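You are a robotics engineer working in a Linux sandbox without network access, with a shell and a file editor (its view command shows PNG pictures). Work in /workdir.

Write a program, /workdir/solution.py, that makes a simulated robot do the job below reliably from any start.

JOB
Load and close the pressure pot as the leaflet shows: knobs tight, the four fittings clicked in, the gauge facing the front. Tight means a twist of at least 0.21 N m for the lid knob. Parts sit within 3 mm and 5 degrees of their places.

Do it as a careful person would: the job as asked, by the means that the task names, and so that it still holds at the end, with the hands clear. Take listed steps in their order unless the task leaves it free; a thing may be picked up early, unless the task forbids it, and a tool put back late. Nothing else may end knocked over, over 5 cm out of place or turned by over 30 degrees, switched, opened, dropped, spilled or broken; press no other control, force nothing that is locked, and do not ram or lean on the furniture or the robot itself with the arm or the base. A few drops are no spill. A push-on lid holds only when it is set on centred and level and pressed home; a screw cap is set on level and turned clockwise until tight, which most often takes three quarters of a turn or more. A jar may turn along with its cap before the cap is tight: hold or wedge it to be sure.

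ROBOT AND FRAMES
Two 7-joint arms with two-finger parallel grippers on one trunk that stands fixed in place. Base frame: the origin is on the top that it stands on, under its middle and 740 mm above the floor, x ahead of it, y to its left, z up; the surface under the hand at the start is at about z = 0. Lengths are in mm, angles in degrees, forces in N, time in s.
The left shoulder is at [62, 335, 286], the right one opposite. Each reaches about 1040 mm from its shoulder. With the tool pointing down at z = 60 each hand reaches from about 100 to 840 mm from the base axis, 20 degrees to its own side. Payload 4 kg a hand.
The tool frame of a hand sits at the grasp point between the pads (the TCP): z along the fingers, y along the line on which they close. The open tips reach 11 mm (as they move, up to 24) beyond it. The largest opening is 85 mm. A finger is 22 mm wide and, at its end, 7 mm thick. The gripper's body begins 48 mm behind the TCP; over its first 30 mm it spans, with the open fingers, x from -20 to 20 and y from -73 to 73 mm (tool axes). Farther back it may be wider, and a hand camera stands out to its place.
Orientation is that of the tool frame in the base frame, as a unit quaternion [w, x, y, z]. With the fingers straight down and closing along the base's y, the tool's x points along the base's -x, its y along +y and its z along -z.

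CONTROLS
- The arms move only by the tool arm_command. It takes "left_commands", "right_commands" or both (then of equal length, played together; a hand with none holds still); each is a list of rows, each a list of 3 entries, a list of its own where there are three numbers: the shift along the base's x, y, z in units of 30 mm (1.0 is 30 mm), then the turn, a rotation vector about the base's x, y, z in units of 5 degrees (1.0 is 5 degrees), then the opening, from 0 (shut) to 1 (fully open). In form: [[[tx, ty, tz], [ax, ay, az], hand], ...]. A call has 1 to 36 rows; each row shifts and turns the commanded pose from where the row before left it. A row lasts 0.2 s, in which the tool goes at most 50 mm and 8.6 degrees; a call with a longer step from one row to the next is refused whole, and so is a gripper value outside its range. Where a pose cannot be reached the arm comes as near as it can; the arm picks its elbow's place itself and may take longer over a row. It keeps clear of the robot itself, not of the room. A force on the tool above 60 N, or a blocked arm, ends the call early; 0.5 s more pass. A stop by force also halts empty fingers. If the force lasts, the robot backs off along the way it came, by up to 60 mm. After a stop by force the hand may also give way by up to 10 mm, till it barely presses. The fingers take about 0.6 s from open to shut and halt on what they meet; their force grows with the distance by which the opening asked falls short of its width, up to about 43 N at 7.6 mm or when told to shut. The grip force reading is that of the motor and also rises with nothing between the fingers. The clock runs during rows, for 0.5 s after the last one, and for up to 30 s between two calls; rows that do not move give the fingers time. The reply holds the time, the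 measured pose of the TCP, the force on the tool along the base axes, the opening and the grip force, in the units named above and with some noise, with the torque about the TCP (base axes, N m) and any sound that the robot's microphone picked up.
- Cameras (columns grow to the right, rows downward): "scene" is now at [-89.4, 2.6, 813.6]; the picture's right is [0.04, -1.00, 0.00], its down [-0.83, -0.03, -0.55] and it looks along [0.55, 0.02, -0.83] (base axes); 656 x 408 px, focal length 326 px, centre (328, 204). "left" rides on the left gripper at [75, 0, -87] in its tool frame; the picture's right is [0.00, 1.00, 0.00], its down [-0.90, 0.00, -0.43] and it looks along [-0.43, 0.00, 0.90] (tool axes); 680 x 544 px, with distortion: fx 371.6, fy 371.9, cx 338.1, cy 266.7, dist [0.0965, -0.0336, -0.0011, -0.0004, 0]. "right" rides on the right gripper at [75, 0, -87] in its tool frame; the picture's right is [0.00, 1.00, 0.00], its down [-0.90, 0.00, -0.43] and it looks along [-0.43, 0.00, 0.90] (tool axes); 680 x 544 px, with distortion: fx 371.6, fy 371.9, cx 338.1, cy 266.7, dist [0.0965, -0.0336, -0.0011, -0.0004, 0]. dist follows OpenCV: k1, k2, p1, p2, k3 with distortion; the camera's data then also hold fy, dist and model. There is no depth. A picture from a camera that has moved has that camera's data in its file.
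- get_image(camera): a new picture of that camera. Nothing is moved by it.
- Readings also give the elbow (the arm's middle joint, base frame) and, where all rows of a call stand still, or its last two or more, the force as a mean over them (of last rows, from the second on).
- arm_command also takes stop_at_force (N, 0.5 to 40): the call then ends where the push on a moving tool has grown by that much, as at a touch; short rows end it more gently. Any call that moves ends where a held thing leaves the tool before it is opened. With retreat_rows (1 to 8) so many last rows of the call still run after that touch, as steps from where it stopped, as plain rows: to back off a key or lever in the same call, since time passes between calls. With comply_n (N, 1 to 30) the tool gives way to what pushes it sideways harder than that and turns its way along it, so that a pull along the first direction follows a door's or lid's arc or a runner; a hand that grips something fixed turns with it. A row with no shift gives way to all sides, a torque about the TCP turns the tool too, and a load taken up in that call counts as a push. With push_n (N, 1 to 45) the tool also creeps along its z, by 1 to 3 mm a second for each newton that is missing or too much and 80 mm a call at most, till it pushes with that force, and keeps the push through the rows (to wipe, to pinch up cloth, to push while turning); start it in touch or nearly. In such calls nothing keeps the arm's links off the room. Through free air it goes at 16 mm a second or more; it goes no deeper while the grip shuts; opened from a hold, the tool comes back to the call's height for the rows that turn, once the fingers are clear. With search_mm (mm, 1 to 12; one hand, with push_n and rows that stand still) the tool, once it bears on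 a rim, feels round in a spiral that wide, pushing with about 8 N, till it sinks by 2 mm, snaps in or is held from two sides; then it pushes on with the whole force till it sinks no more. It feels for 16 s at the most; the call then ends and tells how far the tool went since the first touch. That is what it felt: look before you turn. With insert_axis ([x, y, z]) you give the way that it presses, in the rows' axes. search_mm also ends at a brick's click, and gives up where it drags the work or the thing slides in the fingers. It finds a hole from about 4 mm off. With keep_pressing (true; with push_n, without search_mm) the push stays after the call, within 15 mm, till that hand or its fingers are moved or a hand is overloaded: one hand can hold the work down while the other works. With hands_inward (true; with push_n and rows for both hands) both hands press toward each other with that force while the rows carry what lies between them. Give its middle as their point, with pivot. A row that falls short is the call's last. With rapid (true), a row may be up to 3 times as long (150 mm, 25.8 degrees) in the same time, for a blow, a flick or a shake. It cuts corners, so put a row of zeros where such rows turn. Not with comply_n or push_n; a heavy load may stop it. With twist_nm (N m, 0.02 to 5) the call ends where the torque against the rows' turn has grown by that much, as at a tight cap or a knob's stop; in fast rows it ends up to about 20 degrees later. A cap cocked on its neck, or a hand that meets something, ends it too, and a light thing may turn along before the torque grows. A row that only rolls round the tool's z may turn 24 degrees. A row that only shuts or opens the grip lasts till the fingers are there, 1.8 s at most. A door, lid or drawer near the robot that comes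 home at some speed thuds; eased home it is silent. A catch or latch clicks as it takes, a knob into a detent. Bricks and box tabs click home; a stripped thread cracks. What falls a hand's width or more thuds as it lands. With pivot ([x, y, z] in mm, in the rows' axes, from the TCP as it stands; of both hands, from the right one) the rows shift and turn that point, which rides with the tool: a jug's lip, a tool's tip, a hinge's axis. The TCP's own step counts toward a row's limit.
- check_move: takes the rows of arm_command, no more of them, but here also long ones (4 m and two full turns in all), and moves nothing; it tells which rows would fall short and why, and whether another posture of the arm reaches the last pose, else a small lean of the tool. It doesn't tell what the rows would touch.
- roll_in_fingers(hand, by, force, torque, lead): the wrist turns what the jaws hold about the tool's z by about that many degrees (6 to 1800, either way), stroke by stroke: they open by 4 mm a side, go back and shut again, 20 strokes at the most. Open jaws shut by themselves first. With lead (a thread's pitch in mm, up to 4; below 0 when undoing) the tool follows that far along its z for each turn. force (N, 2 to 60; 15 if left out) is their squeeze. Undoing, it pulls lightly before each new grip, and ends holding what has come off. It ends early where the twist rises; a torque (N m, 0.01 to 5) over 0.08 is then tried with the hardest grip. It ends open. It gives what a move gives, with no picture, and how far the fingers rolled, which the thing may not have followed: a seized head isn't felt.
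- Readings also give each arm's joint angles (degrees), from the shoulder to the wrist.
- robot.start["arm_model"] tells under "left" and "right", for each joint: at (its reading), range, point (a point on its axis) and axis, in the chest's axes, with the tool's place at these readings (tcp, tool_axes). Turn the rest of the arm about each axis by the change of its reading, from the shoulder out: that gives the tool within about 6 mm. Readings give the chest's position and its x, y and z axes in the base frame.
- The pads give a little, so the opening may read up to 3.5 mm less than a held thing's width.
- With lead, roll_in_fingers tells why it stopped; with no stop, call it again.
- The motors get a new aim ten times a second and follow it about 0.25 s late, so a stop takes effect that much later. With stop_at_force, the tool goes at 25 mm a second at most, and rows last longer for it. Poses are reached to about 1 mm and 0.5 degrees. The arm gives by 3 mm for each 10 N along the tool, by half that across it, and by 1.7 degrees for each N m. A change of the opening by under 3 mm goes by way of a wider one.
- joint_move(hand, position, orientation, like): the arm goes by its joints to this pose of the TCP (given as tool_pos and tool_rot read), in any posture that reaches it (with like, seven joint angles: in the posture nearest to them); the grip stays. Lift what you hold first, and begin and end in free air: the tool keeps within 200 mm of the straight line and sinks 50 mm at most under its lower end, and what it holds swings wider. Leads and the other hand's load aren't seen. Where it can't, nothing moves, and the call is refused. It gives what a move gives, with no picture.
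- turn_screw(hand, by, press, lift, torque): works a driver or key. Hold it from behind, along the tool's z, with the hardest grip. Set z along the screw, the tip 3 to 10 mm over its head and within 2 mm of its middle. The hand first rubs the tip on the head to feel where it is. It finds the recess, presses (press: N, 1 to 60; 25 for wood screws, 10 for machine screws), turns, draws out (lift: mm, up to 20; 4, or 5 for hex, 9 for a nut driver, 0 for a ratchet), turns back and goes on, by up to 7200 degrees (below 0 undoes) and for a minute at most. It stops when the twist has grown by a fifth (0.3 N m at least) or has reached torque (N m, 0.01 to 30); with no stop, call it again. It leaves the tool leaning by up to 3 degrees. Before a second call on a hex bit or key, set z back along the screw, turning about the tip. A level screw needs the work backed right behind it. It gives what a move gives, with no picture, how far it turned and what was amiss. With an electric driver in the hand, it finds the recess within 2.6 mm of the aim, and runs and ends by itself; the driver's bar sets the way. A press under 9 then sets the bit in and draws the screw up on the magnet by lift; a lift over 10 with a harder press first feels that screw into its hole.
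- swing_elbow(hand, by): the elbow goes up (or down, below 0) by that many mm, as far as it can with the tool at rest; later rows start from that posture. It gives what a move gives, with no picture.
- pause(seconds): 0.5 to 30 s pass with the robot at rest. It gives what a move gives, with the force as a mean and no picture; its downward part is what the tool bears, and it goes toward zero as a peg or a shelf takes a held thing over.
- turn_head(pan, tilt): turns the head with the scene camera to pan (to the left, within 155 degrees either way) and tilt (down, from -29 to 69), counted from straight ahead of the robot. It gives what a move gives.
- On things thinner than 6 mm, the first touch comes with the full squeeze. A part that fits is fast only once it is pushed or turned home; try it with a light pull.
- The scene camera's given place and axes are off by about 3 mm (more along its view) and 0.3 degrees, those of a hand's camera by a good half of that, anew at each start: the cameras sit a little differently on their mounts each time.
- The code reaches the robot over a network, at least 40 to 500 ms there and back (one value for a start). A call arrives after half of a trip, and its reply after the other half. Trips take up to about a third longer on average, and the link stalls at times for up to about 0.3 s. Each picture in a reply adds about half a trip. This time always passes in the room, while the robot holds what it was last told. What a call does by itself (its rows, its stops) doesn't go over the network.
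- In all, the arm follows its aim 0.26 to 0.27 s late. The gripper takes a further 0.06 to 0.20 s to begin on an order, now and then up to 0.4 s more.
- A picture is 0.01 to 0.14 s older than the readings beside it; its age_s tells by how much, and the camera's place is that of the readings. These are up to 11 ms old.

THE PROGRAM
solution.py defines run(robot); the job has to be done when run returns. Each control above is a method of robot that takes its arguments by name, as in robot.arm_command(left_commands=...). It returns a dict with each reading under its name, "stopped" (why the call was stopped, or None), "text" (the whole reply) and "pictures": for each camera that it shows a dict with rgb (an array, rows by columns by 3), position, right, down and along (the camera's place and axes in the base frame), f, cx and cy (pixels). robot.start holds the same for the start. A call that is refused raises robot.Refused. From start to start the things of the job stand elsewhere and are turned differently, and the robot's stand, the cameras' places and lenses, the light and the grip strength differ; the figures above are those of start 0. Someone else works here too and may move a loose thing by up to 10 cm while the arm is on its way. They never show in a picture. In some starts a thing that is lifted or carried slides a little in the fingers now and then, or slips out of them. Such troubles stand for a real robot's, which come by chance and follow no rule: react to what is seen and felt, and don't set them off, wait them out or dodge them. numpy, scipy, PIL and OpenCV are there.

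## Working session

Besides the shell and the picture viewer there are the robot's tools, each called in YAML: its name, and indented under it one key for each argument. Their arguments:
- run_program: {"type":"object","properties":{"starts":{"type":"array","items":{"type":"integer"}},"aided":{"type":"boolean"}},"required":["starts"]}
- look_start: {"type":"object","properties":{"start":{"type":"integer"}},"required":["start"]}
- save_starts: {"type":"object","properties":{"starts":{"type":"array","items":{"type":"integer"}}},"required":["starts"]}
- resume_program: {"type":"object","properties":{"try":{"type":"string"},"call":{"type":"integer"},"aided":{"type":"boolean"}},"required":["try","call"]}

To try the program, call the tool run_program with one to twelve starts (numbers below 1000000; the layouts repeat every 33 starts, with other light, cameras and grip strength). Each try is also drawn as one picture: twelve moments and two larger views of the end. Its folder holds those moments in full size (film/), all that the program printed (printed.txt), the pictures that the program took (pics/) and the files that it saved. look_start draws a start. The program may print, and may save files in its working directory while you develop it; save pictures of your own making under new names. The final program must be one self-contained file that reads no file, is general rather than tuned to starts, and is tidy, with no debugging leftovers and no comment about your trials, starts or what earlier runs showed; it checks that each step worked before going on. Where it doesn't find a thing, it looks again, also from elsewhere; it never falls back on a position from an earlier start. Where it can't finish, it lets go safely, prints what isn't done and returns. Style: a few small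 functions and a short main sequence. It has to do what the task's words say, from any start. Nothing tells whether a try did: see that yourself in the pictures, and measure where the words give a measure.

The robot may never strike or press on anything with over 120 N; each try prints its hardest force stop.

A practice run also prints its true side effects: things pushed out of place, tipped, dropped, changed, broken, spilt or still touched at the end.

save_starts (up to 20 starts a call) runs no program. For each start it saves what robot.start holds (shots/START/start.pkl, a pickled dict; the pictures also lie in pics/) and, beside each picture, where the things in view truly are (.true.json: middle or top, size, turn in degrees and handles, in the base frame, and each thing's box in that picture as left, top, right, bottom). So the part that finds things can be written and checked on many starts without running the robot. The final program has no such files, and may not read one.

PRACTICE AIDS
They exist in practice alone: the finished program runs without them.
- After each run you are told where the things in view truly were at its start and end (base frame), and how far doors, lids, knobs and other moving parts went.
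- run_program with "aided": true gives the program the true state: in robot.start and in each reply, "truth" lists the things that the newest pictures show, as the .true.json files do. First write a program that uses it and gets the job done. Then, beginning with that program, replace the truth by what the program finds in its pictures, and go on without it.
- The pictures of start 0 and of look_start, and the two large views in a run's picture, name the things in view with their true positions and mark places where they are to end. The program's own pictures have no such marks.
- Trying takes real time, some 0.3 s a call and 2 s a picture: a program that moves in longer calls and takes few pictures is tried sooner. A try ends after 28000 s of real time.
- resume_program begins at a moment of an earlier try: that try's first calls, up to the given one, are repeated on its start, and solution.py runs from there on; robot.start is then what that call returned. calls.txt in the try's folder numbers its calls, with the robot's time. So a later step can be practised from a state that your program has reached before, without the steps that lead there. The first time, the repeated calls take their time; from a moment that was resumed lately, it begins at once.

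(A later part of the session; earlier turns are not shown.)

```bash
cd /workdir; ls; wc -l src/*.py; cat dev/p2d.txt | tail -20; cat dev/an.sh; ls runs | tail -30
```

```text
dev
pics
runs
shots
solution.py
src
src_v17
src_v18
start0
   60 src/a_geometry.py
  195 src/b_shapes.py
  308 src/c_vision.py
  163 src/d_arm.py
  243 src/e_plan.py
  342 src/f_job.py
 1311 total
3 stra l c8.1 l30/60 R0 t86 d47 p248 3s | stra r c9.3 l38/60 R0 t86 d33 p295 4s | knob l c6.9 l20/20 R90 t90 d28 p134 11s | knob l c15.0 l60/41 R90 t180 d78 p170 2s | knob r c6.7 l29/40 t58 d8 p165 0s | knob l c8.7 l50/40 t90 d42 p136 0s | !!knob t180 d10 p120 41s | knob l c9.8 l38/20 side t58 d5 p96 4s | tube r c13.2 l17/70 t87 d18 p198 1s | tube r c8.3 l37/50 t87 d67 p166 1s | regu r c6.7 l20/20 R88 t88 d19 p293 9s | regu r c7.1 l38/50 t88 d36 p140 1s | valv r c8.3 l40/50 t90 d22 p149 1s | valv r c8.1 l40/50 t90 d122 p244 1s | gaug l c12.3 l13/13 R83 t83 d33 p170 13s | gaug r c9.8 l5/60 t65 d25 p147 0s
4 stra l c5.1 l46/40 t86 d19 p189 0s | stra l c9.8 l40/40 R86 t86 d14 p306 15s | knob l c14.2 l40/40 R58 t58 d10 p101 28s | knob l c13.5 l40/50 t90 d13 p120 1s | knob l c4.9 l0/0 R180 t180 d36 p164 18s | knob l c5.9 l29/40 t58 d26 p163 1s | knob l c6.7 l60/30 t90 d37 p148 0s | knob l c13.3 l60/30 side t90 d34 p133 1s | tube l c16.1 l40/40 R87 t87 d19 p268 17s | !!tube t87 d3 p354 5s | regu l c13.0 l40/40 side R88 t88 d7 p113 46s | regu l c7.4 l20/20 R88 t88 d6 p124 106s | valv l c12.7 l20/70 t90 d131 p319 13s | valv r c11.3 l30/60 t90 d31 p203 22s | gaug l c3.1 l45/20 t65 d18 p119 2s | gaug l c10.6 l40/40 R83 t83 d7 p112 104s
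5 stra l c9.7 l38/60 R0 t86 d22 p220 48s | stra l c8.3 l38/50 t86 d42 p173 7s | knob l c6.0 l20/20 R180 t180 d36 p145 81s | knob l c8.5 l50/40 t90 d16 p114 4s | knob l c9.9 l50/40 t90 d20 p116 5s | knob l c5.8 l38/20 t58 d29 p217 13s | knob l c7.3 l20/20 R180 t180 d14 p109 39s | knob r c10.9 l26/60 t58 d23 p135 2s | tube l c6.4 l0/0 R87 t87 d4 p223 13s | tube l c9.4 l0/0 R87 t87 d9 p151 32s | regu r c7.6 l38/50 t88 d55 p205 1s | regu l c18.2 l2/2 R88 t88 d8 p141 8s | valv l c7.8 l40/50 t90 d100 p196 1s | valv r c9.2 l40/50 t90 d12 p204 0s | gaug l c6.1 l25/40 t65 d43 p161 0s | gaug l c4.9 l63/20 t83 d38 p131 0s
7 stra l c5.9 l48/40 t86 d45 p144 0s | stra l c11.8 l38/60 t86 d47 p218 1s | knob l c16.5 l20/20 side R90 t90 d6 p109 24s | knob r c13.0 l60/41 R90 t180 d109 p227 5s | knob r c9.8 l50/40 t90 d46 p139 0s | knob r c6.1 l60/30 t90 d50 p172 0s | knob r c6.4 l25/50 t58 d57 p168 1s | knob r c5.6 l29/40 t58 d38 p165 1s | tube r c11.4 l17/70 t87 d108 p261 2s | tube l c7.5 l37/50 t87 d22 p192 3s | regu l c6.9 l38/50 t88 d118 p250 8s | regu l c8.3 l38/50 t88 d25 p118 7s | valv r c13.3 l20/70 t90 d39 p144 3s | valv r c10.0 l30/60 t90 d46 p153 2s | gaug r c9.6 l23/60 t83 d118 p231 1s | gaug l c6.7 l35/30 R0 t65 d7 p98 3s
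8 stra r c7.8 l26/60 R0 t86 d15 p236 5s | stra l c5.7 l57/30 t86 d11 p151 1s | knob l c16.8 l10/80 t90 d6 p168 2s | knob l c5.6 l48/10 t58 d9 p182 1s | knob r c5.7 l25/50 t58 d71 p252 0s | knob r c18.1 l0/32 R58 t90 d82 p187 7s | knob l c4.8 l0/0 R180 t180 d86 p303 14s | knob l c4.5 l0/0 R180 t180 d68 p189 18s | tube r c10.6 l17/70 t87 d22 p238 1s | tube r c7.3 l27/60 t87 d75 p259 2s | regu l c7.1 l38/50 t88 d82 p264 1s | regu r c8.6 l28/60 t88 d84 p197 3s | valv l c14.4 l40/50 side t90 d7 p160 3s | valv l c13.4 l20/70 t90 d51 p248 1s | gaug l c6.9 l20/20 R83 t83 d19 p210 23s | gaug r c6.1 l55/10 t65 d28 p113 1s
11 stra r c8.7 l56/30 side t86 d7 p120 2s | stra r c4.2 l46/40 t86 d4 p243 1s | knob r c7.1 l50/40 t90 d81 p177 0s | !!knob t180 d31 p186 155s | knob l c9.7 l50/40 t90 d63 p185 1s | knob l c4.6 l0/0 R180 t180 d63 p173 13s | knob r c17.2 l60/41 R90 t180 d12 p114 3s | knob r c15.5 l20/70 t90 d40 p184 1s | tube r c6.6 l0/0 R87 t87 d26 p297 4s | tube l c7.0 l37/50 t87 d35 p203 1s | regu r c9.2 l28/60 t88 d43 p284 1s | regu l c15.1 l8/80 t88 d12 p171 2s | valv r c10.6 l40/50 t90 d5 p101 1s | valv r c10.4 l40/50 t90 d5 p107 2s | gaug l c13.8 l3/3 R83 t83 d17 p157 3s | gaug r c6.1 l63/20 t83 d15 p121 0s
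14 stra r c17.7 l16/80 R0 t86 d43 p308 2s | stra r c7.6 l20/20 R86 t86 d5 p137 16s | knob r c13.3 l20/20 side R180 t180 d13 p110 6s | knob r c5.4 l20/20 R180 t180 d41 p157 5s | knob l c15.9 l10/22 R58 t90 d104 p224 5s | knob l c13.1 l12/12 R58 t58 d35 p176 8s | knob l c6.3 l20/20 R90 t90 d19 p135 10s | knob l c4.9 l48/10 t58 d34 p134 0s | tube r c9.4 l27/60 t87 d39 p243 1s | tube r c10.7 l39/50 t87 d36 p259 1s | !!regulator t88 d20 p127 27s | regu l c12.1 l18/70 t88 d51 p162 4s | valv r c7.6 l40/50 t90 d58 p214 1s | valv l c9.1 l40/50 t90 d108 p226 1s | gaug r c5.7 l43/40 R0 t83 d54 p188 2s | gaug l c5.2 l53/30 t83 d16 p140 0s
18 stra r c4.8 l48/40 t86 d42 p269 1s | stra r c6.8 l38/50 t86 d22 p351 0s | !!knob t180 d10 p124 13s | knob l c5.4 l0/0 R180 t180 d17 p213 12s | !!knob t58 d13 p119 47s | knob r c13.6 l20/70 t90 d139 p263 2s | knob l c4.6 l48/10 t58 d31 p142 3s | knob l c8.5 l50/40 t90 d61 p150 2s | tube r c6.3 l37/50 t87 d62 p222 2s | tube r c6.0 l37/50 t87 d92 p303 2s | regu l c7.1 l38/50 t88 d83 p198 2s | regu r c6.7 l38/50 t88 d80 p227 1s | valv r c8.3 l20/20 R90 t90 d28 p119 24s | valv r c5.8 l20/20 R90 t90 d11 p119 84s | gaug r c13.7 l55/10 t65 d16 p108 8s | gaug r c3.3 l45/20 R0 t65 d9 p294 24s
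20 stra l c8.6 l30/60 R0 t86 d33 p182 50s | stra r c9.2 l38/60 R0 t86 d9 p208 43s | knob r c8.1 l50/40 t90 d43 p185 3s | !!knob t180 d24 p207 316s | knob r c5.2 l29/40 t58 d62 p180 1s | knob l c5.5 l29/40 t58 d46 p304 0s | knob l c5.7 l29/40 t58 d84 p191 0s | knob l c11.4 l30/60 t90 d49 p217 0s | tube l c7.3 l37/50 t87 d32 p179 1s | tube l c14.6 l7/80 t87 d14 p266 2s | regu l c15.8 l8/80 t88 d129 p239 1s | regu r c5.2 l20/20 R88 t88 d33 p140 23s | valv l c8.1 l40/50 t90 d125 p213 1s | valv l c7.0 l20/20 R90 t90 d54 p366 25s | gaug l c10.2 l55/10 side t65 d13 p127 0s | gaug r c5.9 l25/40 t65 d9 p112 0s
21 stra r c6.9 l38/50 t86 d38 p139 1s | stra l c5.2 l46/40 t86 d17 p334 1s | knob l c6.2 l20/20 R90 t90 d8 p146 17s | knob l c4.9 l0/0 R180 t180 d82 p175 12s | knob l c6.6 l25/50 t58 d11 p122 3s | knob l c10.0 l40/40 R58 t58 d12 p108 35s | knob l c5.7 l20/20 R180 t180 d55 p150 32s | knob l c6.6 l20/20 R90 t90 d22 p128 32s | tube r c7.2 l27/60 t87 d28 p172 1s | tube l c6.8 l37/50 t87 d129 p257 2s | regu r c8.6 l28/60 t88 d76 p175 3s | regu l c9.3 l28/60 t88 d33 p188 3s | !!valve t90 d11 p103 36s | valv l c15.8 l20/20 R90 t90 d35 p129 73s | gaug l c4.5 l35/30 t65 d58 p169 1s | gaug r c3.5 l45/20 t65 d43 p169 2s
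29 stra l c10.7 l16/70 R0 t86 d4 p152 6s | stra r c6.4 l48/40 t86 d37 p377 0s | knob r c15.3 l40/40 side R90 t90 d4 p93 13s | knob l c7.1 l29/40 t58 d10 p103 1s | knob r c9.7 l20/20 R90 t90 d15 p314 10s | knob r c5.8 l20/20 R180 t180 d39 p155 9s | knob r c5.1 l38/20 t58 d75 p186 1s | knob r c10.0 l26/60 t58 d3 p97 1s | tube r c18.4 l3/90 t87 d26 p295 2s | tube l c10.0 l47/40 t87 d78 p323 1s | regu r c11.4 l18/70 t88 d73 p230 1s | regu r c7.1 l38/50 t88 d31 p131 1s | valv l c12.5 l30/60 t90 d66 p177 1s | valv r c18.1 l0/90 t90 d95 p216 3s | gaug r c19.4 l15/80 side t65 d21 p136 2s | gaug r c8.8 l5/60 t65 d41 p145 3s
30 stra r c6.7 l30/60 R0 t86 d81 p252 9s | stra r c5.9 l20/20 R86 t86 d11 p114 17s | knob r c5.6 l29/40 t58 d72 p166 0s | knob l c12.6 l60/41 R90 t180 d35 p140 3s | knob l c12.2 l60/41 R90 t180 d34 p146 6s | knob r c16.0 l40/40 R90 t90 d53 p282 23s | knob r c7.0 l50/40 t90 d165 p269 1s | knob r c7.7 l60/30 t90 d40 p137 1s | tube r c10.1 l39/50 t87 d39 p221 4s | !!tube t87 d22 p317 12s | regu l c8.8 l38/50 t88 d13 p113 1s | regu r c6.8 l38/50 t88 d45 p156 1s | valv r c14.1 l10/10 R90 t90 d21 p209 3s | valv r c6.9 l20/20 R90 t90 d17 p119 14s | gaug l c8.2 l20/20 R65 t65 d15 p126 14s | gaug r c4.8 l25/40 t65 d110 p227 0s
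r=$1; shift; for d in /workdir/runs/${r}_start*; do echo "--- ${d##*start}"; grep -E "FAILED in (pick|seat|locate|take|tight|inst)|NOT|EXAMINE.*None|NO PLAN|SET DOWN|BAD|INJECT|crack|slid|t[1-9][0-9]*\] overview|Trace|end;" $d/trace.txt | cut -c1-150 | uniq -f2 | head -${N:-12}; done
019_start18
019_start19
019_start30
019_start5
019_start7
019_start9
020_start20
020_start21
020_start22
020_start23
020_start24
020_start25
020_start26
020_start27
020_start28
020_start29
020_start31
020_start32
021_start33
021_start34
021_start35
021_start36
021_start37
021_start38
021_start39
021_start40
021_start41
021_start42
021_start43
021_start44
```

```bash
cd /workdir; cat src/a_geometry.py src/b_shapes.py
```

```text
"""Loads and closes the pressure pot. Lengths in mm, angles in degrees, poses as 4x4 matrices in the base frame."""
import contextlib
import itertools
from dataclasses import dataclass

import cv2
import numpy as np
from scipy.optimize import least_squares
from scipy.spatial import ConvexHull
from scipy.spatial.transform import Rotation

inv, norm = np.linalg.inv, np.linalg.norm


# ---------------------------------------------------------------- poses

def shift(x=0.0, y=0.0, z=0.0):
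    T = np.eye(4)
    T[:3, 3] = x, y, z
    return T


def turn(axis, angle):
    i, j = {'x': (1, 2), 'y': (2, 0), 'z': (0, 1)}[axis]
    T = np.eye(4)
    T[i, i] = T[j, j] = np.cos(np.radians(angle))
    T[j, i] = np.sin(np.radians(angle))
    T[i, j] = -T[j, i]
    return T


def motion(step):
    """The pose for a shift (first three numbers) and a rotation vector (last three)."""
    T = shift(*step[:3])
    T[:3, :3] = cv2.Rodrigues(np.radians(np.asarray(step[3:], float)))[0]
    return T


def difference(a, b):
    """The shift and the rotation vector, in base axes, that take pose a to pose b."""
    return np.r_[b[:3, 3] - a[:3, 3], Rotation.from_matrix(b[:3, :3] @ a[:3, :3].T).as_rotvec(degrees=True)]


def nudged(T, step):
    """Pose T shifted and turned about its own origin, in base axes."""
    return shift(*T[:3, 3]) @ motion(step) @ shift(*-T[:3, 3]) @ T


def apply(T, points):
    return np.asarray(points, float) @ T[:3, :3].T + T[:3, 3]


def heading(vector):
    return np.degrees(np.arctan2(vector[1], vector[0]))


def angle_between(a, b):
    return np.degrees(np.arccos(np.clip(a @ b / norm(a) / norm(b), -1, 1)))


# ---------------------------------------------------------------- shapes

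COLOURS = 'unseen blue green crimson red orange yellow brass wood black white grey shade table'.split()
PALE = ' white grey shade table'
PLAIN = PALE + ' black blue'


class Solid:
    """A convex piece of a thing. Its look is 'expected colours / tolerated colours'."""

    def __init__(self, look, points, facing=None):
        self.look, self.points, self.facing = look, np.array(points, float), facing
        expected, tolerated = (part.split() for part in look.split('/'))
        self.match = np.array([0] + [1 if c in expected else 0 if c in tolerated else -1 for c in COLOURS[1:]])

    def placed(self, T):
        return Solid(self.look, apply(T, self.points), None if self.facing is None else T[:3, :3] @ self.facing)


def circle(r, at=(0, 0), n=32):
    a = np.linspace(0, 2 * np.pi, n, endpoint=False)
    return np.c_[r * np.cos(a), r * np.sin(a)] + at


def rectangle(a, b, chamfer=0, at=(0, 0)):
    corner = (a, b - chamfer), (a - chamfer, b)
    return np.array([(i * x, j * y) for i in (-1, 1) for j in (-1, 1) for x, y in corner]) + at


def prism(look, outline, *heights):
    return Solid(look, [(x, y, z) for z in heights for x, y in outline])


def lathe(look, *profile, at=(0, 0)):
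    return Solid(look, [(x, y, z) for z, r in profile for x, y in circle(r, at)])


def rod(look, r, bottom, top, at=(0, 0)):
    return lathe(look, (bottom, r), (top, r), at=at)


def cap(look, r, bottom, top, chamfer):
    return lathe(look, (bottom, r), (top - chamfer, r), (top, r - chamfer))


def stem(r):
    return lathe(BRASS + ' shade', (0, r - 1.2), (1.5, r), (12, r))


def face(look, outline, z):
    """A flat marking, seen from above only."""
    return Solid(look, [(x, y, z) for x, y in outline], np.array([0.0, 0.0, 1.0]))


def surface(solids, spacing):
    """Points all over the solids, about this far apart."""
    found = []
    for points in (solid.points for solid in solids if solid.facing is None):
        for a, b, c in points[ConvexHull(points).simplices]:
            n = int(max(norm(b - a), norm(c - a)) / spacing) + 1
            u, v = np.tril_indices(n + 1)
            found.append(a + np.outer(n - u, b - a) / n + np.outer(v, c - a) / n)
    found = np.vstack(found)
    return found[np.unique(np.round(found / spacing) @ [1, 1e3, 1e6], return_index=True)[1]]


def corners(boxes):
    return np.reshape(boxes, (-1, 3, 2))[:, range(3), list(itertools.product((0, 1), repeat=3))].reshape(-1, 3)


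STUDS = [78 * turn('z', a)[:2, 0] for a in (180, 70, -70)]
SOCKETS = {'regulator': (-23, 32.8), 'valve': (-23, -32.8), 'gauge': (40, 0)}
DIAL = shift(z=46) @ turn('y', -90)
LOBES = circle(16.5 + 1.5 * np.cos(np.linspace(0, 12 * np.pi, 48, endpoint=False)), n=48)
STEEL, BRASS, HOLE = 'grey white /', 'brass yellow / wood orange black', '/ wood brass yellow' + PLAIN

# The front of the pot and of the lid, and the face of the gauge, look along their own -x.
SHAPES = {
    'robot': [rod('/' + PLAIN, 48, 0, 130), rod('/' + PLAIN, 25, 130, 800, (-45, 0))]
             + [rod('/' + PLAIN, 50, 0, 340, (60, y)) for y in (-330, 330)],
    'pot': [prism('blue / grey black white', rectangle(75, 75, 10), 0, 8), rod('/' + PLAIN, 52, 8, 118)]
           + [prism(STEEL, [(60, -14), (60, 14), (87, 10), (87, -10)], 116, 128).placed(turn('z', heading(s)))
              for s in STUDS]
           + [rod(STEEL, 65.6, 118, 128), rod('white grey /', 52, 128, 131.5), face('black blue / grey', circle(48), 131.5)]
           + [rod('grey white / black shade', 4, 128, 160.5, s) for s in STUDS],
    'leaflet': [prism('/' + PLAIN, rectangle(92, 200, at=(102, 0)), 0, 3)]
               + [solid.placed(turn('y', -60)) for solid in (prism('/' + PLAIN, rectangle(50, 210, at=(52, 0)), -3, 0),
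                                                             prism('/' + PLAIN, rectangle(100, 210, at=(202, 0)), -3, 0),
                                                             face('white grey /' + PLAIN, rectangle(50, 210, at=(52, 0)), 0),
                                                             face('blue / black', rectangle(29, 30, at=(52, -100)), .1))],
    'block': [prism('/' + PALE, rectangle(28, 28, 5), 0, 86), face('white / grey', rectangle(28, 28, 5), 86),
              face('black shade / grey yellow brass', circle(12.5), 86)],
    'rack': [prism('/' + PALE, rectangle(88, 28, 7), 0, 25), face('white / grey', rectangle(88, 28, 7), 25)],
    'stand': [rod('black / grey', 32, 0, 6), rod('/' + PALE, 8, 6, 140)],
    'bottle': [rod('/ orange brass yellow wood' + PALE, 28, 0, 70), lathe('white / grey table shade', (70, 28), (81, 28), (95, 16)),
               rod('white / grey table shade', 16, 95, 113), face('black grey shade /', circle(13), 113)],
    'strainer': [rod('black shade grey / blue', 11.5, 0, 83), rod('yellow / brass wood', 16.6, 83, 95),
                 face('/ black yellow brass wood', circle(12), 95)],
    'seal': [prism('red / orange crimson', [r * turn('z', a + b)[:2, 0] for r in (53, 63) for b in (0, 7.5, 15)], 0, 7)
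             for a in range(0, 360, 15)],
    'lid': [prism('blue / white grey', np.vstack([circle(66, n=48)] + [circle(13, s) for s in STUDS]), 0, 8)]
           + [face(HOLE, circle(5, s), 8) for s in STUDS]
           + [rod(BRASS + ' grey shade', r, 8, 22, at) for r, at in zip((10.5, 11, 10), SOCKETS.values())]
           + [rod('grey white / blue black', 13, 8, 38)],
    'knob': [rod('brass yellow wood / black orange shade', 9, 0, 9),
             Solid('black / grey wood', [(s * x, s * y, z) for z, s in ((9, .85), (11, 1), (20, 1), (23, .85)) for x, y in LOBES])],
    'tube': [rod('/ blue' + PALE, 3, 0, 128), rod(BRASS, 9.5, 128, 136), cap('orange / red brass wood black', 8, 136, 156, 1.5)],
    'regulator': [stem(4.5), rod('shade grey /' + PLAIN, 11, 12, 32), cap('green / black', 12.8, 32, 52, 2)],
    'valve': [stem(5.5), rod(BRASS, 10, 12, 40), cap('crimson red / black', 7.7, 40, 48, 1)],
    'gauge': [stem(3.5), prism(BRASS, rectangle(7, 7), 12, 25),
              rod('black / grey', 21.5, -11, 11).placed(DIAL), face('white grey / table shade', circle(18.5), 11).placed(DIAL)],
}
VERTICES = {name: np.vstack([s.points for s in solids]) for name, solids in SHAPES.items()}
SURFACES = {name: surface(solids, {'robot': 15, 'leaflet': 10, 'pot': 5, 'lid': 5}.get(name, 3.5)) for name, solids in SHAPES.items()}
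SURFACES['pot'] = SURFACES['pot'][norm(SURFACES['pot'][:, :2], axis=1) > 47]

# How each thing is searched for: the colours, place and radius of its most telling patch; the turns about its
# own z that look different; the ways, other than upright, in which it may lie (axis, tilt and turn about its z).
SIGNS = {
    'pot': ('black blue', (0, 0, 131), 48, range(0, 360, 10), ()),
    'leaflet': ('blue', (26, -100, 45), 30, range(0, 360, 10), ()),
    'lid': ('blue', (0, 0, 8), 75, range(0, 360, 15), ()),
    'seal': ('red', (0, 0, 5), 66, [0], ()),
    'rack': ('white', (0, 0, 25), 60, range(0, 180, 10), ()),
    'block': ('white', (0, 0, 86), 30, range(0, 90, 15), ()),
    'bottle': ('white grey', (0, 0, 90), 26, [0], [('y', 90)]),
    'stand': ('black', (0, 0, 6), 32, [0], ()),
    'strainer': ('yellow', (0, 0, 90), 17, [0], [('y', 86)]),
    'tube': ('orange', (0, 0, 148), 9, [0], [('y', 87)]),
    'regulator': ('green', (0, 0, 43), 13, [0], [('y', 88)]),
    'valve': ('crimson red', (0, 0, 45), 8, [0], [('y', 90)]),
    'gauge': ('black white', (0, 0, 46), 20, range(0, 360, 20), [('y', 83), ('y', -83), ('x', 65), ('x', -65)]),
    'knob': ('black', (0, 0, 17), 17, range(0, 60, 20), [('y', 58, 30), ('y', 90, 30), ('y', 180)]),
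}
FIXTURES = 'pot', 'leaflet', 'rack', 'block', 'stand'
HOLDER_HEIGHT = {'tube': 12, 'seal': 12, 'lid': 6}
HIDDEN_WHEN_SUNK = {'bottle': 2, 'strainer': 1, 'tube': 1, 'regulator': 1, 'valve': 1, 'gauge': 1}


@dataclass(eq=False)
class Thing:
    """A thing at a pose. It is sunk once it has been put in or on the pot."""
    name: str
    pose: np.ndarray
    sunk: bool = False

    def at(self, pose):
        return Thing(self.name, pose, self.sunk)

    @property
    def solids(self):
        return SHAPES[self.name][HIDDEN_WHEN_SUNK.get(self.name, 0) * self.sunk:]

    @property
    def points(self):
        return apply(self.pose, VERTICES[self.name])

    @property
    def surface(self):
        return apply(self.pose, SURFACES[self.name])

    @property
    def centre(self):
        return apply(self.pose, np.vstack([solid.points for solid in self.solids]).mean(0))

    @property
    def bottom(self):
        return self.points[:, 2].min()

    @property
    def tilt(self):
        return angle_between(self.pose[:3, 2], np.array([0, 0, 1]))


def rests(name):
    """The thing as it may stand or lie on the level z = 0."""
    yield Thing(name, np.eye(4))
    for axis, tilt, *spin in SIGNS[name][4]:
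        pose = turn(axis, tilt) @ turn('z', sum(spin))
        yield Thing(name, shift(z=-Thing(name, pose).bottom) @ pose)


def tip_reach(width):
    """How far the finger tips stand beyond the TCP at this opening."""
    return np.sqrt(57.15 ** 2 - (min(width, 85) / 2 - 6) ** 2) - 33


def finger_boxes(width):
    """Boxes (x0, x1, y0, y1, z0, z1 in the tool frame) round both fingers, the links and the palm."""
    y, z = width / 2, tip_reach(width)
    half = [(-11, 11, y, y + 7, z - 38, z), (-11, 11, y, y + 13, z - 38, z - 7), (-19, 19, y, y + 27, z - 56, z - 34),
            (-19, 19, min(y, 20), min(y + 45, 73), -48, min(z - 48, -30))]
    return half + [(a, b, -d, -c, e, f) for a, b, c, d, e, f in half] + [(-20, 20, -62 - y / 4, 62 + y / 4, -92, -48)]
```

```bash
cd /workdir; cat src/c_vision.py
```

```text
# ---------------------------------------------------------------- seeing

CAMERA = np.array([75, 0, -87])
MOUNT = shift(*CAMERA) @ turn('y', -25.5) @ turn('z', 90)


def colour_classes(rgb):
    """The index in COLOURS of each pixel, with the table's beige as the reference for light and colour cast."""
    samples = rgb[::6, ::6].reshape(-1, 3) + 1.0
    warm, gold = np.log(samples[:, :2] / samples[:, 1:]).T
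    beige = (samples.min(1) > 45) & (samples.max(1) < 254) & (abs(warm - .11) < .14) & (abs(gold - .26) < .16)
    table = np.array([175, 158, 130])
    if beige.sum() > 50:
        table = np.median(samples[beige & (abs(gold - np.percentile(gold[beige], 85, method='lower')) < .045)], 0)
    r, g, b = np.log(cv2.GaussianBlur(rgb, (0, 0), .7) * np.float32([200, 182, 145] / table) + 8).transpose(2, 0, 1)
    light, warm, gold = (r + g + b) / 3, r - g, g - b
    tests = [(warm + gold < -.22) & (gold < -.07), (warm < -.17) & (gold > .15), (warm > .42) & (gold < .15),
             (warm > .42) & (gold < .47), warm > .42, (gold > .55) & (warm < .23), gold > .55, (gold > .3) & (warm > .13),
             light < 4.4, (gold < .16) & (light > 5.1), gold < .16, light < 4.95]
    return np.select(tests, np.arange(1, 13), 13).astype(np.uint8)


def fill(canvas, uv, value):
    cv2.fillConvexPoly(canvas, cv2.convexHull(np.int32(uv * 16 + .5)), value, cv2.LINE_8, 4)


class View:
    """An undistorted picture of a hand camera. The pixels of the hand itself count as unseen."""

    def __init__(self, picture, arm):
        self.arm, self.tool = arm, arm.pose
        self.K = np.array([[picture['f'], 0, picture['cx']], [0, picture['fy'], picture['cy']], [0, 0, 1]])
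        self.adjust()
        maps = cv2.initUndistortRectifyMap(self.K, np.array(picture['dist']), None, self.K, picture['rgb'].shape[1::-1], cv2.CV_32FC1)
        self.rgb = cv2.remap(picture['rgb'], *maps, cv2.INTER_CUBIC)
        self.classes = cv2.remap(colour_classes(picture['rgb']), *maps, cv2.INTER_NEAREST)
        hand = np.zeros_like(self.classes)
        for box in finger_boxes(arm.width) + [(-32, 32, -38, 38, -92, -48)]:
            fill(hand, self.project(apply(self.tool, corners(box))), 1)
        dark = np.isin(self.classes, [COLOURS.index(c) for c in ('black', 'grey', 'shade')])
        self.classes[cv2.dilate(np.uint8(dark) & cv2.dilate(hand, np.ones((11, 11))), None) > 0] = 0
        self.open = self.classes

    def adjust(self):
        self.pose = self.tool @ self.arm.mount
        self.matrix = self.K @ inv(self.pose)[:3]

    def project(self, points):
        p = points @ self.matrix[:, :3].T + self.matrix[:, 3]
        return p[..., :2] / np.maximum(p[..., 2:], 4)

    def layers(self, thing):
        """The thing's solids with their pixels, the hindmost first."""
        eye = apply(inv(thing.pose), self.pose[:3, 3])
        shown = [s for s in thing.solids if s.facing is None or (eye - s.points[0]) @ s.facing > 0]
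        shown.sort(key=lambda s: -abs(s.points[:, 2].mean() - eye[2]))
        return [(s, self.project(apply(thing.pose, s.points))) for s in shown]

    def shows(self, point, margin=0):
        u, v = self.project(point)
        return -margin < u < self.rgb.shape[1] + margin and -margin < v < self.rgb.shape[0] + margin

    def discount(self, things):
        """Sets self.open to the colour classes without the pixels that these known things explain."""
        self.open = self.classes.copy()
        for solid, uv in (layer for thing in things for layer in self.layers(thing)):
            low, high = np.clip([uv.min(0) - 2, uv.max(0) + 3], 0, self.rgb.shape[1::-1]).astype(int)
            part = self.open[low[1]:high[1], low[0]:high[0]]
            if part.size:
                mask = np.zeros_like(part)
                fill(mask, uv - low, 1)
                part[(cv2.dilate(mask, None) > 0) & (solid.match[part] >= 0)] = 0


def agreement(thing, views):
    """How well the thing's colours are borne out, and how much of it is seen, both summed over the views."""
    total, centre = np.zeros(2), thing.centre
    for view in (v for v in views if v.shows(centre, 60)):
        layers = view.layers(thing)
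        every = np.vstack([uv for _, uv in layers])
        low, scale = every.min(0), 56 / np.ptp(every, axis=0).max()
        seen = cv2.warpAffine(view.open, np.c_[scale * np.eye(2), 8 - scale * low], (72, 72), flags=cv2.INTER_NEAREST)
        label = np.zeros_like(seen)
        for k, (_, uv) in enumerate(layers, 1):
            fill(label, (uv - low) * scale + 8, k)
        match = np.array([np.zeros(len(COLOURS))] + [s.match for s, _ in layers])
        telling = (match.max(1) > 0)[label]
        around = seen[(cv2.dilate(label, None, iterations=6) > 0) & (cv2.dilate(label, None, iterations=2) == 0)]
        clutter = np.mean((around > 0) & (around < COLOURS.index('shade')) & (around != COLOURS.index('wood')))
        score, share = np.array([match[label, seen].sum(), np.sum(telling & (seen > 0))]) / max(telling.sum(), 50)
        total += max(score - clutter * share * (not thing.sunk), -share / 4), share
    return total


def outline(thing, view):
    """Points on the thing's visible edges: each with its place on the thing, outward normal, inner and outer match."""
    layers, label, found = view.layers(thing), np.zeros_like(view.open), []
    spacing = np.clip(np.ptp(np.vstack([uv for _, uv in layers]), axis=0).max() / 40, 1.5, 5)
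    for k, (solid, uv) in enumerate(layers, 1):
        fill(label, uv, k)
        a = cv2.convexHull(np.float32(uv), returnPoints=False)[:, 0]
        b = np.roll(a, -1)
        length = norm(uv[b] - uv[a], axis=1) + 1e-9
        at = np.interp(np.arange(0, length.sum(), max(spacing, length.sum() / 400)), np.r_[0, length.cumsum()], np.arange(len(a) + 1))
        e = np.minimum(at.astype(int), len(a) - 1)
        points = solid.points[a[e]] + (solid.points[b[e]] - solid.points[a[e]]) * (at - e)[:, None]
        found.append((points, (uv[b] - uv[a])[e, ::-1] * [1, -1] / length[e, None], np.full(len(e), k)))
    points, normals, k = (np.concatenate(column) for column in zip(*found))
    uv = view.project(apply(thing.pose, points))
    inner, outer = sample(label, uv[:, None] + normals[:, None] * [[-1.2], [2]], cv2.INTER_NEAREST).T
    looks = np.array([''] + [s.look for s, _ in layers])
    match = np.array([np.zeros(len(COLOURS))] + [s.match for s, _ in layers])
    keep = (inner == k) & (outer < k) & (looks[outer] != looks[k]) & (np.maximum(match[k], match[outer]).max(1) > 0)
    return points[keep], normals[keep], match[k[keep]], match[outer[keep]]


def sample(image, uv, how):
    return cv2.remap(image, np.float32(uv), None, how)


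def edges(thing, view, reach):
    """Pairs the thing's outline with the picture's edges within reach (mm): points, normals, pixels, weights, reach."""
    points, normals, inner, outer = outline(thing, view)
    if not len(points):
        return points, normals, normals, np.zeros(0), 1
    doubt = .3 if reach > 1 else 1
    reach = np.clip(reach * view.K[0, 0] / norm(thing.centre - view.pose[:3, 3]), 2, 45)
    s = np.arange(-round(reach) - 2, round(reach) + 2.1, .5)
    line = view.project(apply(thing.pose, points))[:, None] + normals[:, None] * s[:, None]
    colour = sum(sample(view.rgb, line + k * normals[:, None, ::-1] * [1, -1], cv2.INTER_CUBIC) / 3 for k in (-1, 0, 1))
    slope = np.pad(norm(colour[:, 2:] - colour[:, :-2], axis=2), ((0, 0), (1, 1)))
    seen, rows = sample(view.open, line, cv2.INTER_NEAREST), np.arange(len(points))
    inside, outside = seen[:, :-8], seen[:, 8:]
    fits = (np.array([.03, .5, 1])[inner[rows[:, None], inside].astype(int) + 1] * (inside > 0)
            * np.array([.1, 1, 1])[outer[rows[:, None], outside].astype(int) + 1]
            * np.where(inner[rows[:, None], outside] > 0, .3, 1) * np.where(outside > 0, 1, doubt))
    before, here, after = slope[:, 3:-5], slope[:, 4:-4], slope[:, 5:-3]
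    merit = fits * np.sqrt(here) * (here >= np.maximum(before, after)) * (here > 8) * np.exp(-(s[4:-4] / reach) ** 2)
    best = rows, merit.argmax(1)
    offset = .25 * (before[best] - after[best]) / np.minimum(before[best] - 2 * here[best] + after[best], -1e-6)
    pixels = line[:, 4:-4][best] + normals * np.clip(offset, -.25, .25)[:, None]
    keep = seen[:, len(s) // 2 - 3] > 0
    return points[keep], normals[keep], pixels[keep], (fits[best] * (merit[best] > .6))[keep], reach


def misfit(pose, view, pairs):
    points, normals, pixels, weights, reach = pairs
    return np.sum((view.project(apply(pose, points)) - pixels) * normals, 1) * np.sqrt(weights) * 4 / reach


def support(thing, views):
    """The share of the thing's visible outline along which the pictures show a fitting edge."""
    pairs = [edges(thing, view, 1)[3] for view in views if view.shows(thing.centre, 60)]
    return sum(map(np.sum, pairs)) / max(sum(map(len, pairs)), 20)


def fitted(thing, views, spread, reaches=(4, 2, 1), about=None):
    """The thing moved onto its edges. spread: how far it may be off in each shift and turn of the frame 'about'."""
    about = shift(*thing.centre) if about is None else about
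    views, local, x = [v for v in views if v.shows(thing.centre, 60)], inv(about) @ thing.pose, np.zeros(6)
    for reach in reaches:
        pairs = [edges(thing.at(about @ motion(x * spread) @ local), view, reach) for view in views]

        def residuals(x):
            return np.concatenate([misfit(about @ motion(x * spread) @ local, *each) for each in zip(views, pairs)] + [x])

        x = least_squares(residuals, x, loss=cauchy_but_last(6), max_nfev=10, ftol=1e-3).x
    return thing.at(about @ motion(x * spread) @ local)


def calibrate(arms, views, pot):
    """Finds together where exactly the pot is and how each camera sits on its mount."""
    spread, x, guess = np.r_[10, 10, .01, .01, .01, 5, ([1.7] * 3 + [.17] * 3) * len(arms)], np.zeros(6 + 6 * len(arms)), pot.pose

    def adopt(x):
        step, *mounts = (x * spread).reshape(-1, 6)
        pot.pose = guess @ motion(step)
        for arm, mount in zip(arms, mounts):
            arm.mount = MOUNT @ motion(mount)
        for view in views:
            view.adjust()

    def residuals(x):
        adopt(x)
        return np.concatenate([misfit(pot.pose, *each) for each in zip(views, pairs)] + [x])

    for reach in (7, 4, 2, 1, 1):
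        pairs = [edges(pot, view, reach) for view in views]
        adopt(x := least_squares(residuals, x, loss=cauchy_but_last(len(x)), max_nfev=10).x)


def cauchy_but_last(n):
    """A robust loss for least_squares that leaves its last n residuals, the priors, quadratic."""
    def loss(z):
        rho = np.array([np.log1p(z), 1 / (1 + z), np.zeros_like(z)])
        rho[:2, -n:] = z[-n:], np.ones(n)
        return rho
    return loss


def votes(views, colours, height, caution=.7):
    """The cells of a level plane, and for each the share of the views that see one of these colours there."""
    grid = np.array([[3.0, 0, 0], [0, 3, -720], [0, 0, height], [0, 0, 1]])
    wanted = np.float32([c in colours.split() for c in COLOURS])
    seen = [cv2.warpPerspective(v.open, v.matrix @ grid, (370, 480), flags=cv2.INTER_NEAREST | cv2.WARP_INVERSE_MAP) for v in views]
    cells = np.dstack([*np.meshgrid(np.arange(370), np.arange(480)), np.ones((480, 370))]) @ grid[:3].T
    return cells, sum(wanted[s] for s in seen) / (sum(np.float32(s > 0) for s in seen) + caution)


def patches(views, colours, height, radius):
    """The few points of a level plane where the views most agree on a patch of these colours and this radius."""
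    cells, share = votes(views, colours, height, .7 + len(views) / 10)
    n = round(radius / 2)
    distance = 3 * np.hypot(*np.ogrid[-n:n + 1, -n:n + 1])
    core, rim = distance <= radius, (distance > radius) & (distance <= 1.5 * radius)
    response = cv2.filter2D(share ** 2, -1, core / core.sum() - rim / rim.sum())
    peaks = (response == cv2.dilate(response, np.ones((n + 1, n + 1)))) & (response > max(.007, response.max() / 5))
    return cells[peaks][np.argsort(-response[peaks])[:8]]


def guesses(name, views, level):
    """For each way the thing may lie on a surface at this level, and each likely spot, the poses to try there."""
    colours, sign, radius, yaws, _ = SIGNS[name]
    for rest in rests(name):
        pose = shift(z=level + HOLDER_HEIGHT.get(name, 0) * (rest.tilt < 1)) @ rest.pose
        x, y, z = apply(pose, sign)
        for spot in patches(views, colours, z, radius):
            yield [rest.at(shift(*spot[:2]) @ turn('z', yaw) @ shift(-x, -y) @ pose)
                   for yaw in (range(0, 360, 20) if 1 < rest.tilt < 179 else yaws)]


def settled(thing, views, reach=4):
    """The thing fitted to the views; resting as it would on the table unless the pictures clearly show otherwise."""
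    name, reaches = thing.name, np.geomspace(reach, 1, 4 + int(reach / 10))
    if name in FIXTURES:
        return fitted(thing, views, (50, 50, .01, .01, .01, 20), reaches)
    free = fitted(thing, views, (20, 20, 4, 5, 5, 20), reaches)
    if name == 'gauge':
        rolls = [free.at(free.pose @ DIAL @ turn('z', angle) @ inv(DIAL)) for angle in range(20, 350, 10)]
        rolled = max(rolls, key=lambda thing: agreement(thing, views)[0] - (thing.bottom < -4))
        free = max(free, fitted(rolled, views, (20, 20, 4, 5, 5, 20), reaches), key=lambda thing: evidence(thing, views))
    rest = min(rests(name), key=lambda rest: abs(rest.tilt - free.tilt))
    askew, lying = abs(rest.tilt - free.tilt), 1 < rest.tilt < 179
    if askew > {'lid': 1.5, 'seal': 3}.get(name, 40) or (name == 'gauge' and lying):
        return free
    rest.pose = turn('z', heading(free.pose[:3, 2 * lying])) @ rest.pose
    rest.pose[:3, 3] += apply(free.pose, SIGNS[name][1]) - apply(rest.pose, SIGNS[name][1])
    rest = fitted(rest, views, (20, 20, 4, .01, .01, 20), reaches[1:])
    for level in (0, 12) if name in HOLDER_HEIGHT else (0,):
        if -5 < rest.bottom - level < 2.5:
            rest = fitted(rest.at(shift(z=level - rest.bottom) @ rest.pose), views, (20, 20, .01, .01, .01, 20), reaches[1:])
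    return free if askew > 4 and evidence(free, views) > 1.15 * evidence(rest, views) else rest


def evidence(thing, views):
    return merit(thing, views) * support(thing, views)


def confirmed(thing, views):
    """Whether colours and edges bear the thing out, in more than one view."""
    score, seen = agreement(thing, views)
    return seen > 1.1 and score > .3 * seen and support(thing, views) > (.25 if thing.name == 'pot' else .4)


def refuted(thing, views, share=.3):
    score, seen = agreement(thing, views)
    return seen > .4 * min(len(views), 2) and score < share * seen


def merit(thing, views):
    return agreement(thing, views)[0] * (1 if thing.tilt < 12 else .85)


def climbed(thing, views, size):
    """The thing slid and turned on its support, in ever finer steps, to where its colours fit best."""
    best = merit(thing, views)
    for step in size / np.array([6, 12, 24]):
        moves = [shift(*(turn('z', heading(thing.pose[:3, 1]) + a)[:3, 0] * step)) for a in (0, 180, 90, 270)]
        moves += [shift(*thing.centre) @ turn('z', a * step / size) @ shift(*-thing.centre) for a in (-60, 60)]
        for move in moves * 2:
            while (score := merit(trial := thing.at(move @ thing.pose), views)) > best + .005:
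                thing, best = trial, score
    return thing


def best_fit(groups, views):
    """The best of groups of guessed poses after fitting, or None if the pictures bear none of them out."""
    leaders = []
    for group in groups:
        scores = np.array([merit(thing, views) for thing in group])
        tops = (scores >= np.roll(scores, 1)) & (scores >= np.roll(scores, -1))
        leaders += [(scores[i], group[i]) for i in np.argsort(-scores) if tops[i]][:3]
    leaders.sort(key=lambda leader: -leader[0])
    fits = []
    for score, thing in leaders[:6]:
        size = np.ptp(VERTICES[thing.name][:, :2], axis=0).max()
        if score > leaders[0][0] / 3:
            fits.append(settled(climbed(thing, views, np.clip(size, 30, 200)), views, max(size / 16, 4)))
    return max((thing for thing in fits if confirmed(thing, views)), key=lambda thing: evidence(thing, views), default=None)


def find(name, views, known, levels=(0,), hints=()):
    """Searches the views for a thing that is none of the known ones."""
    for view in views:
        view.discount(known)
    return best_fit([group for level in levels for group in guesses(name, views, level)] + [[hint] for hint in hints], views)
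```

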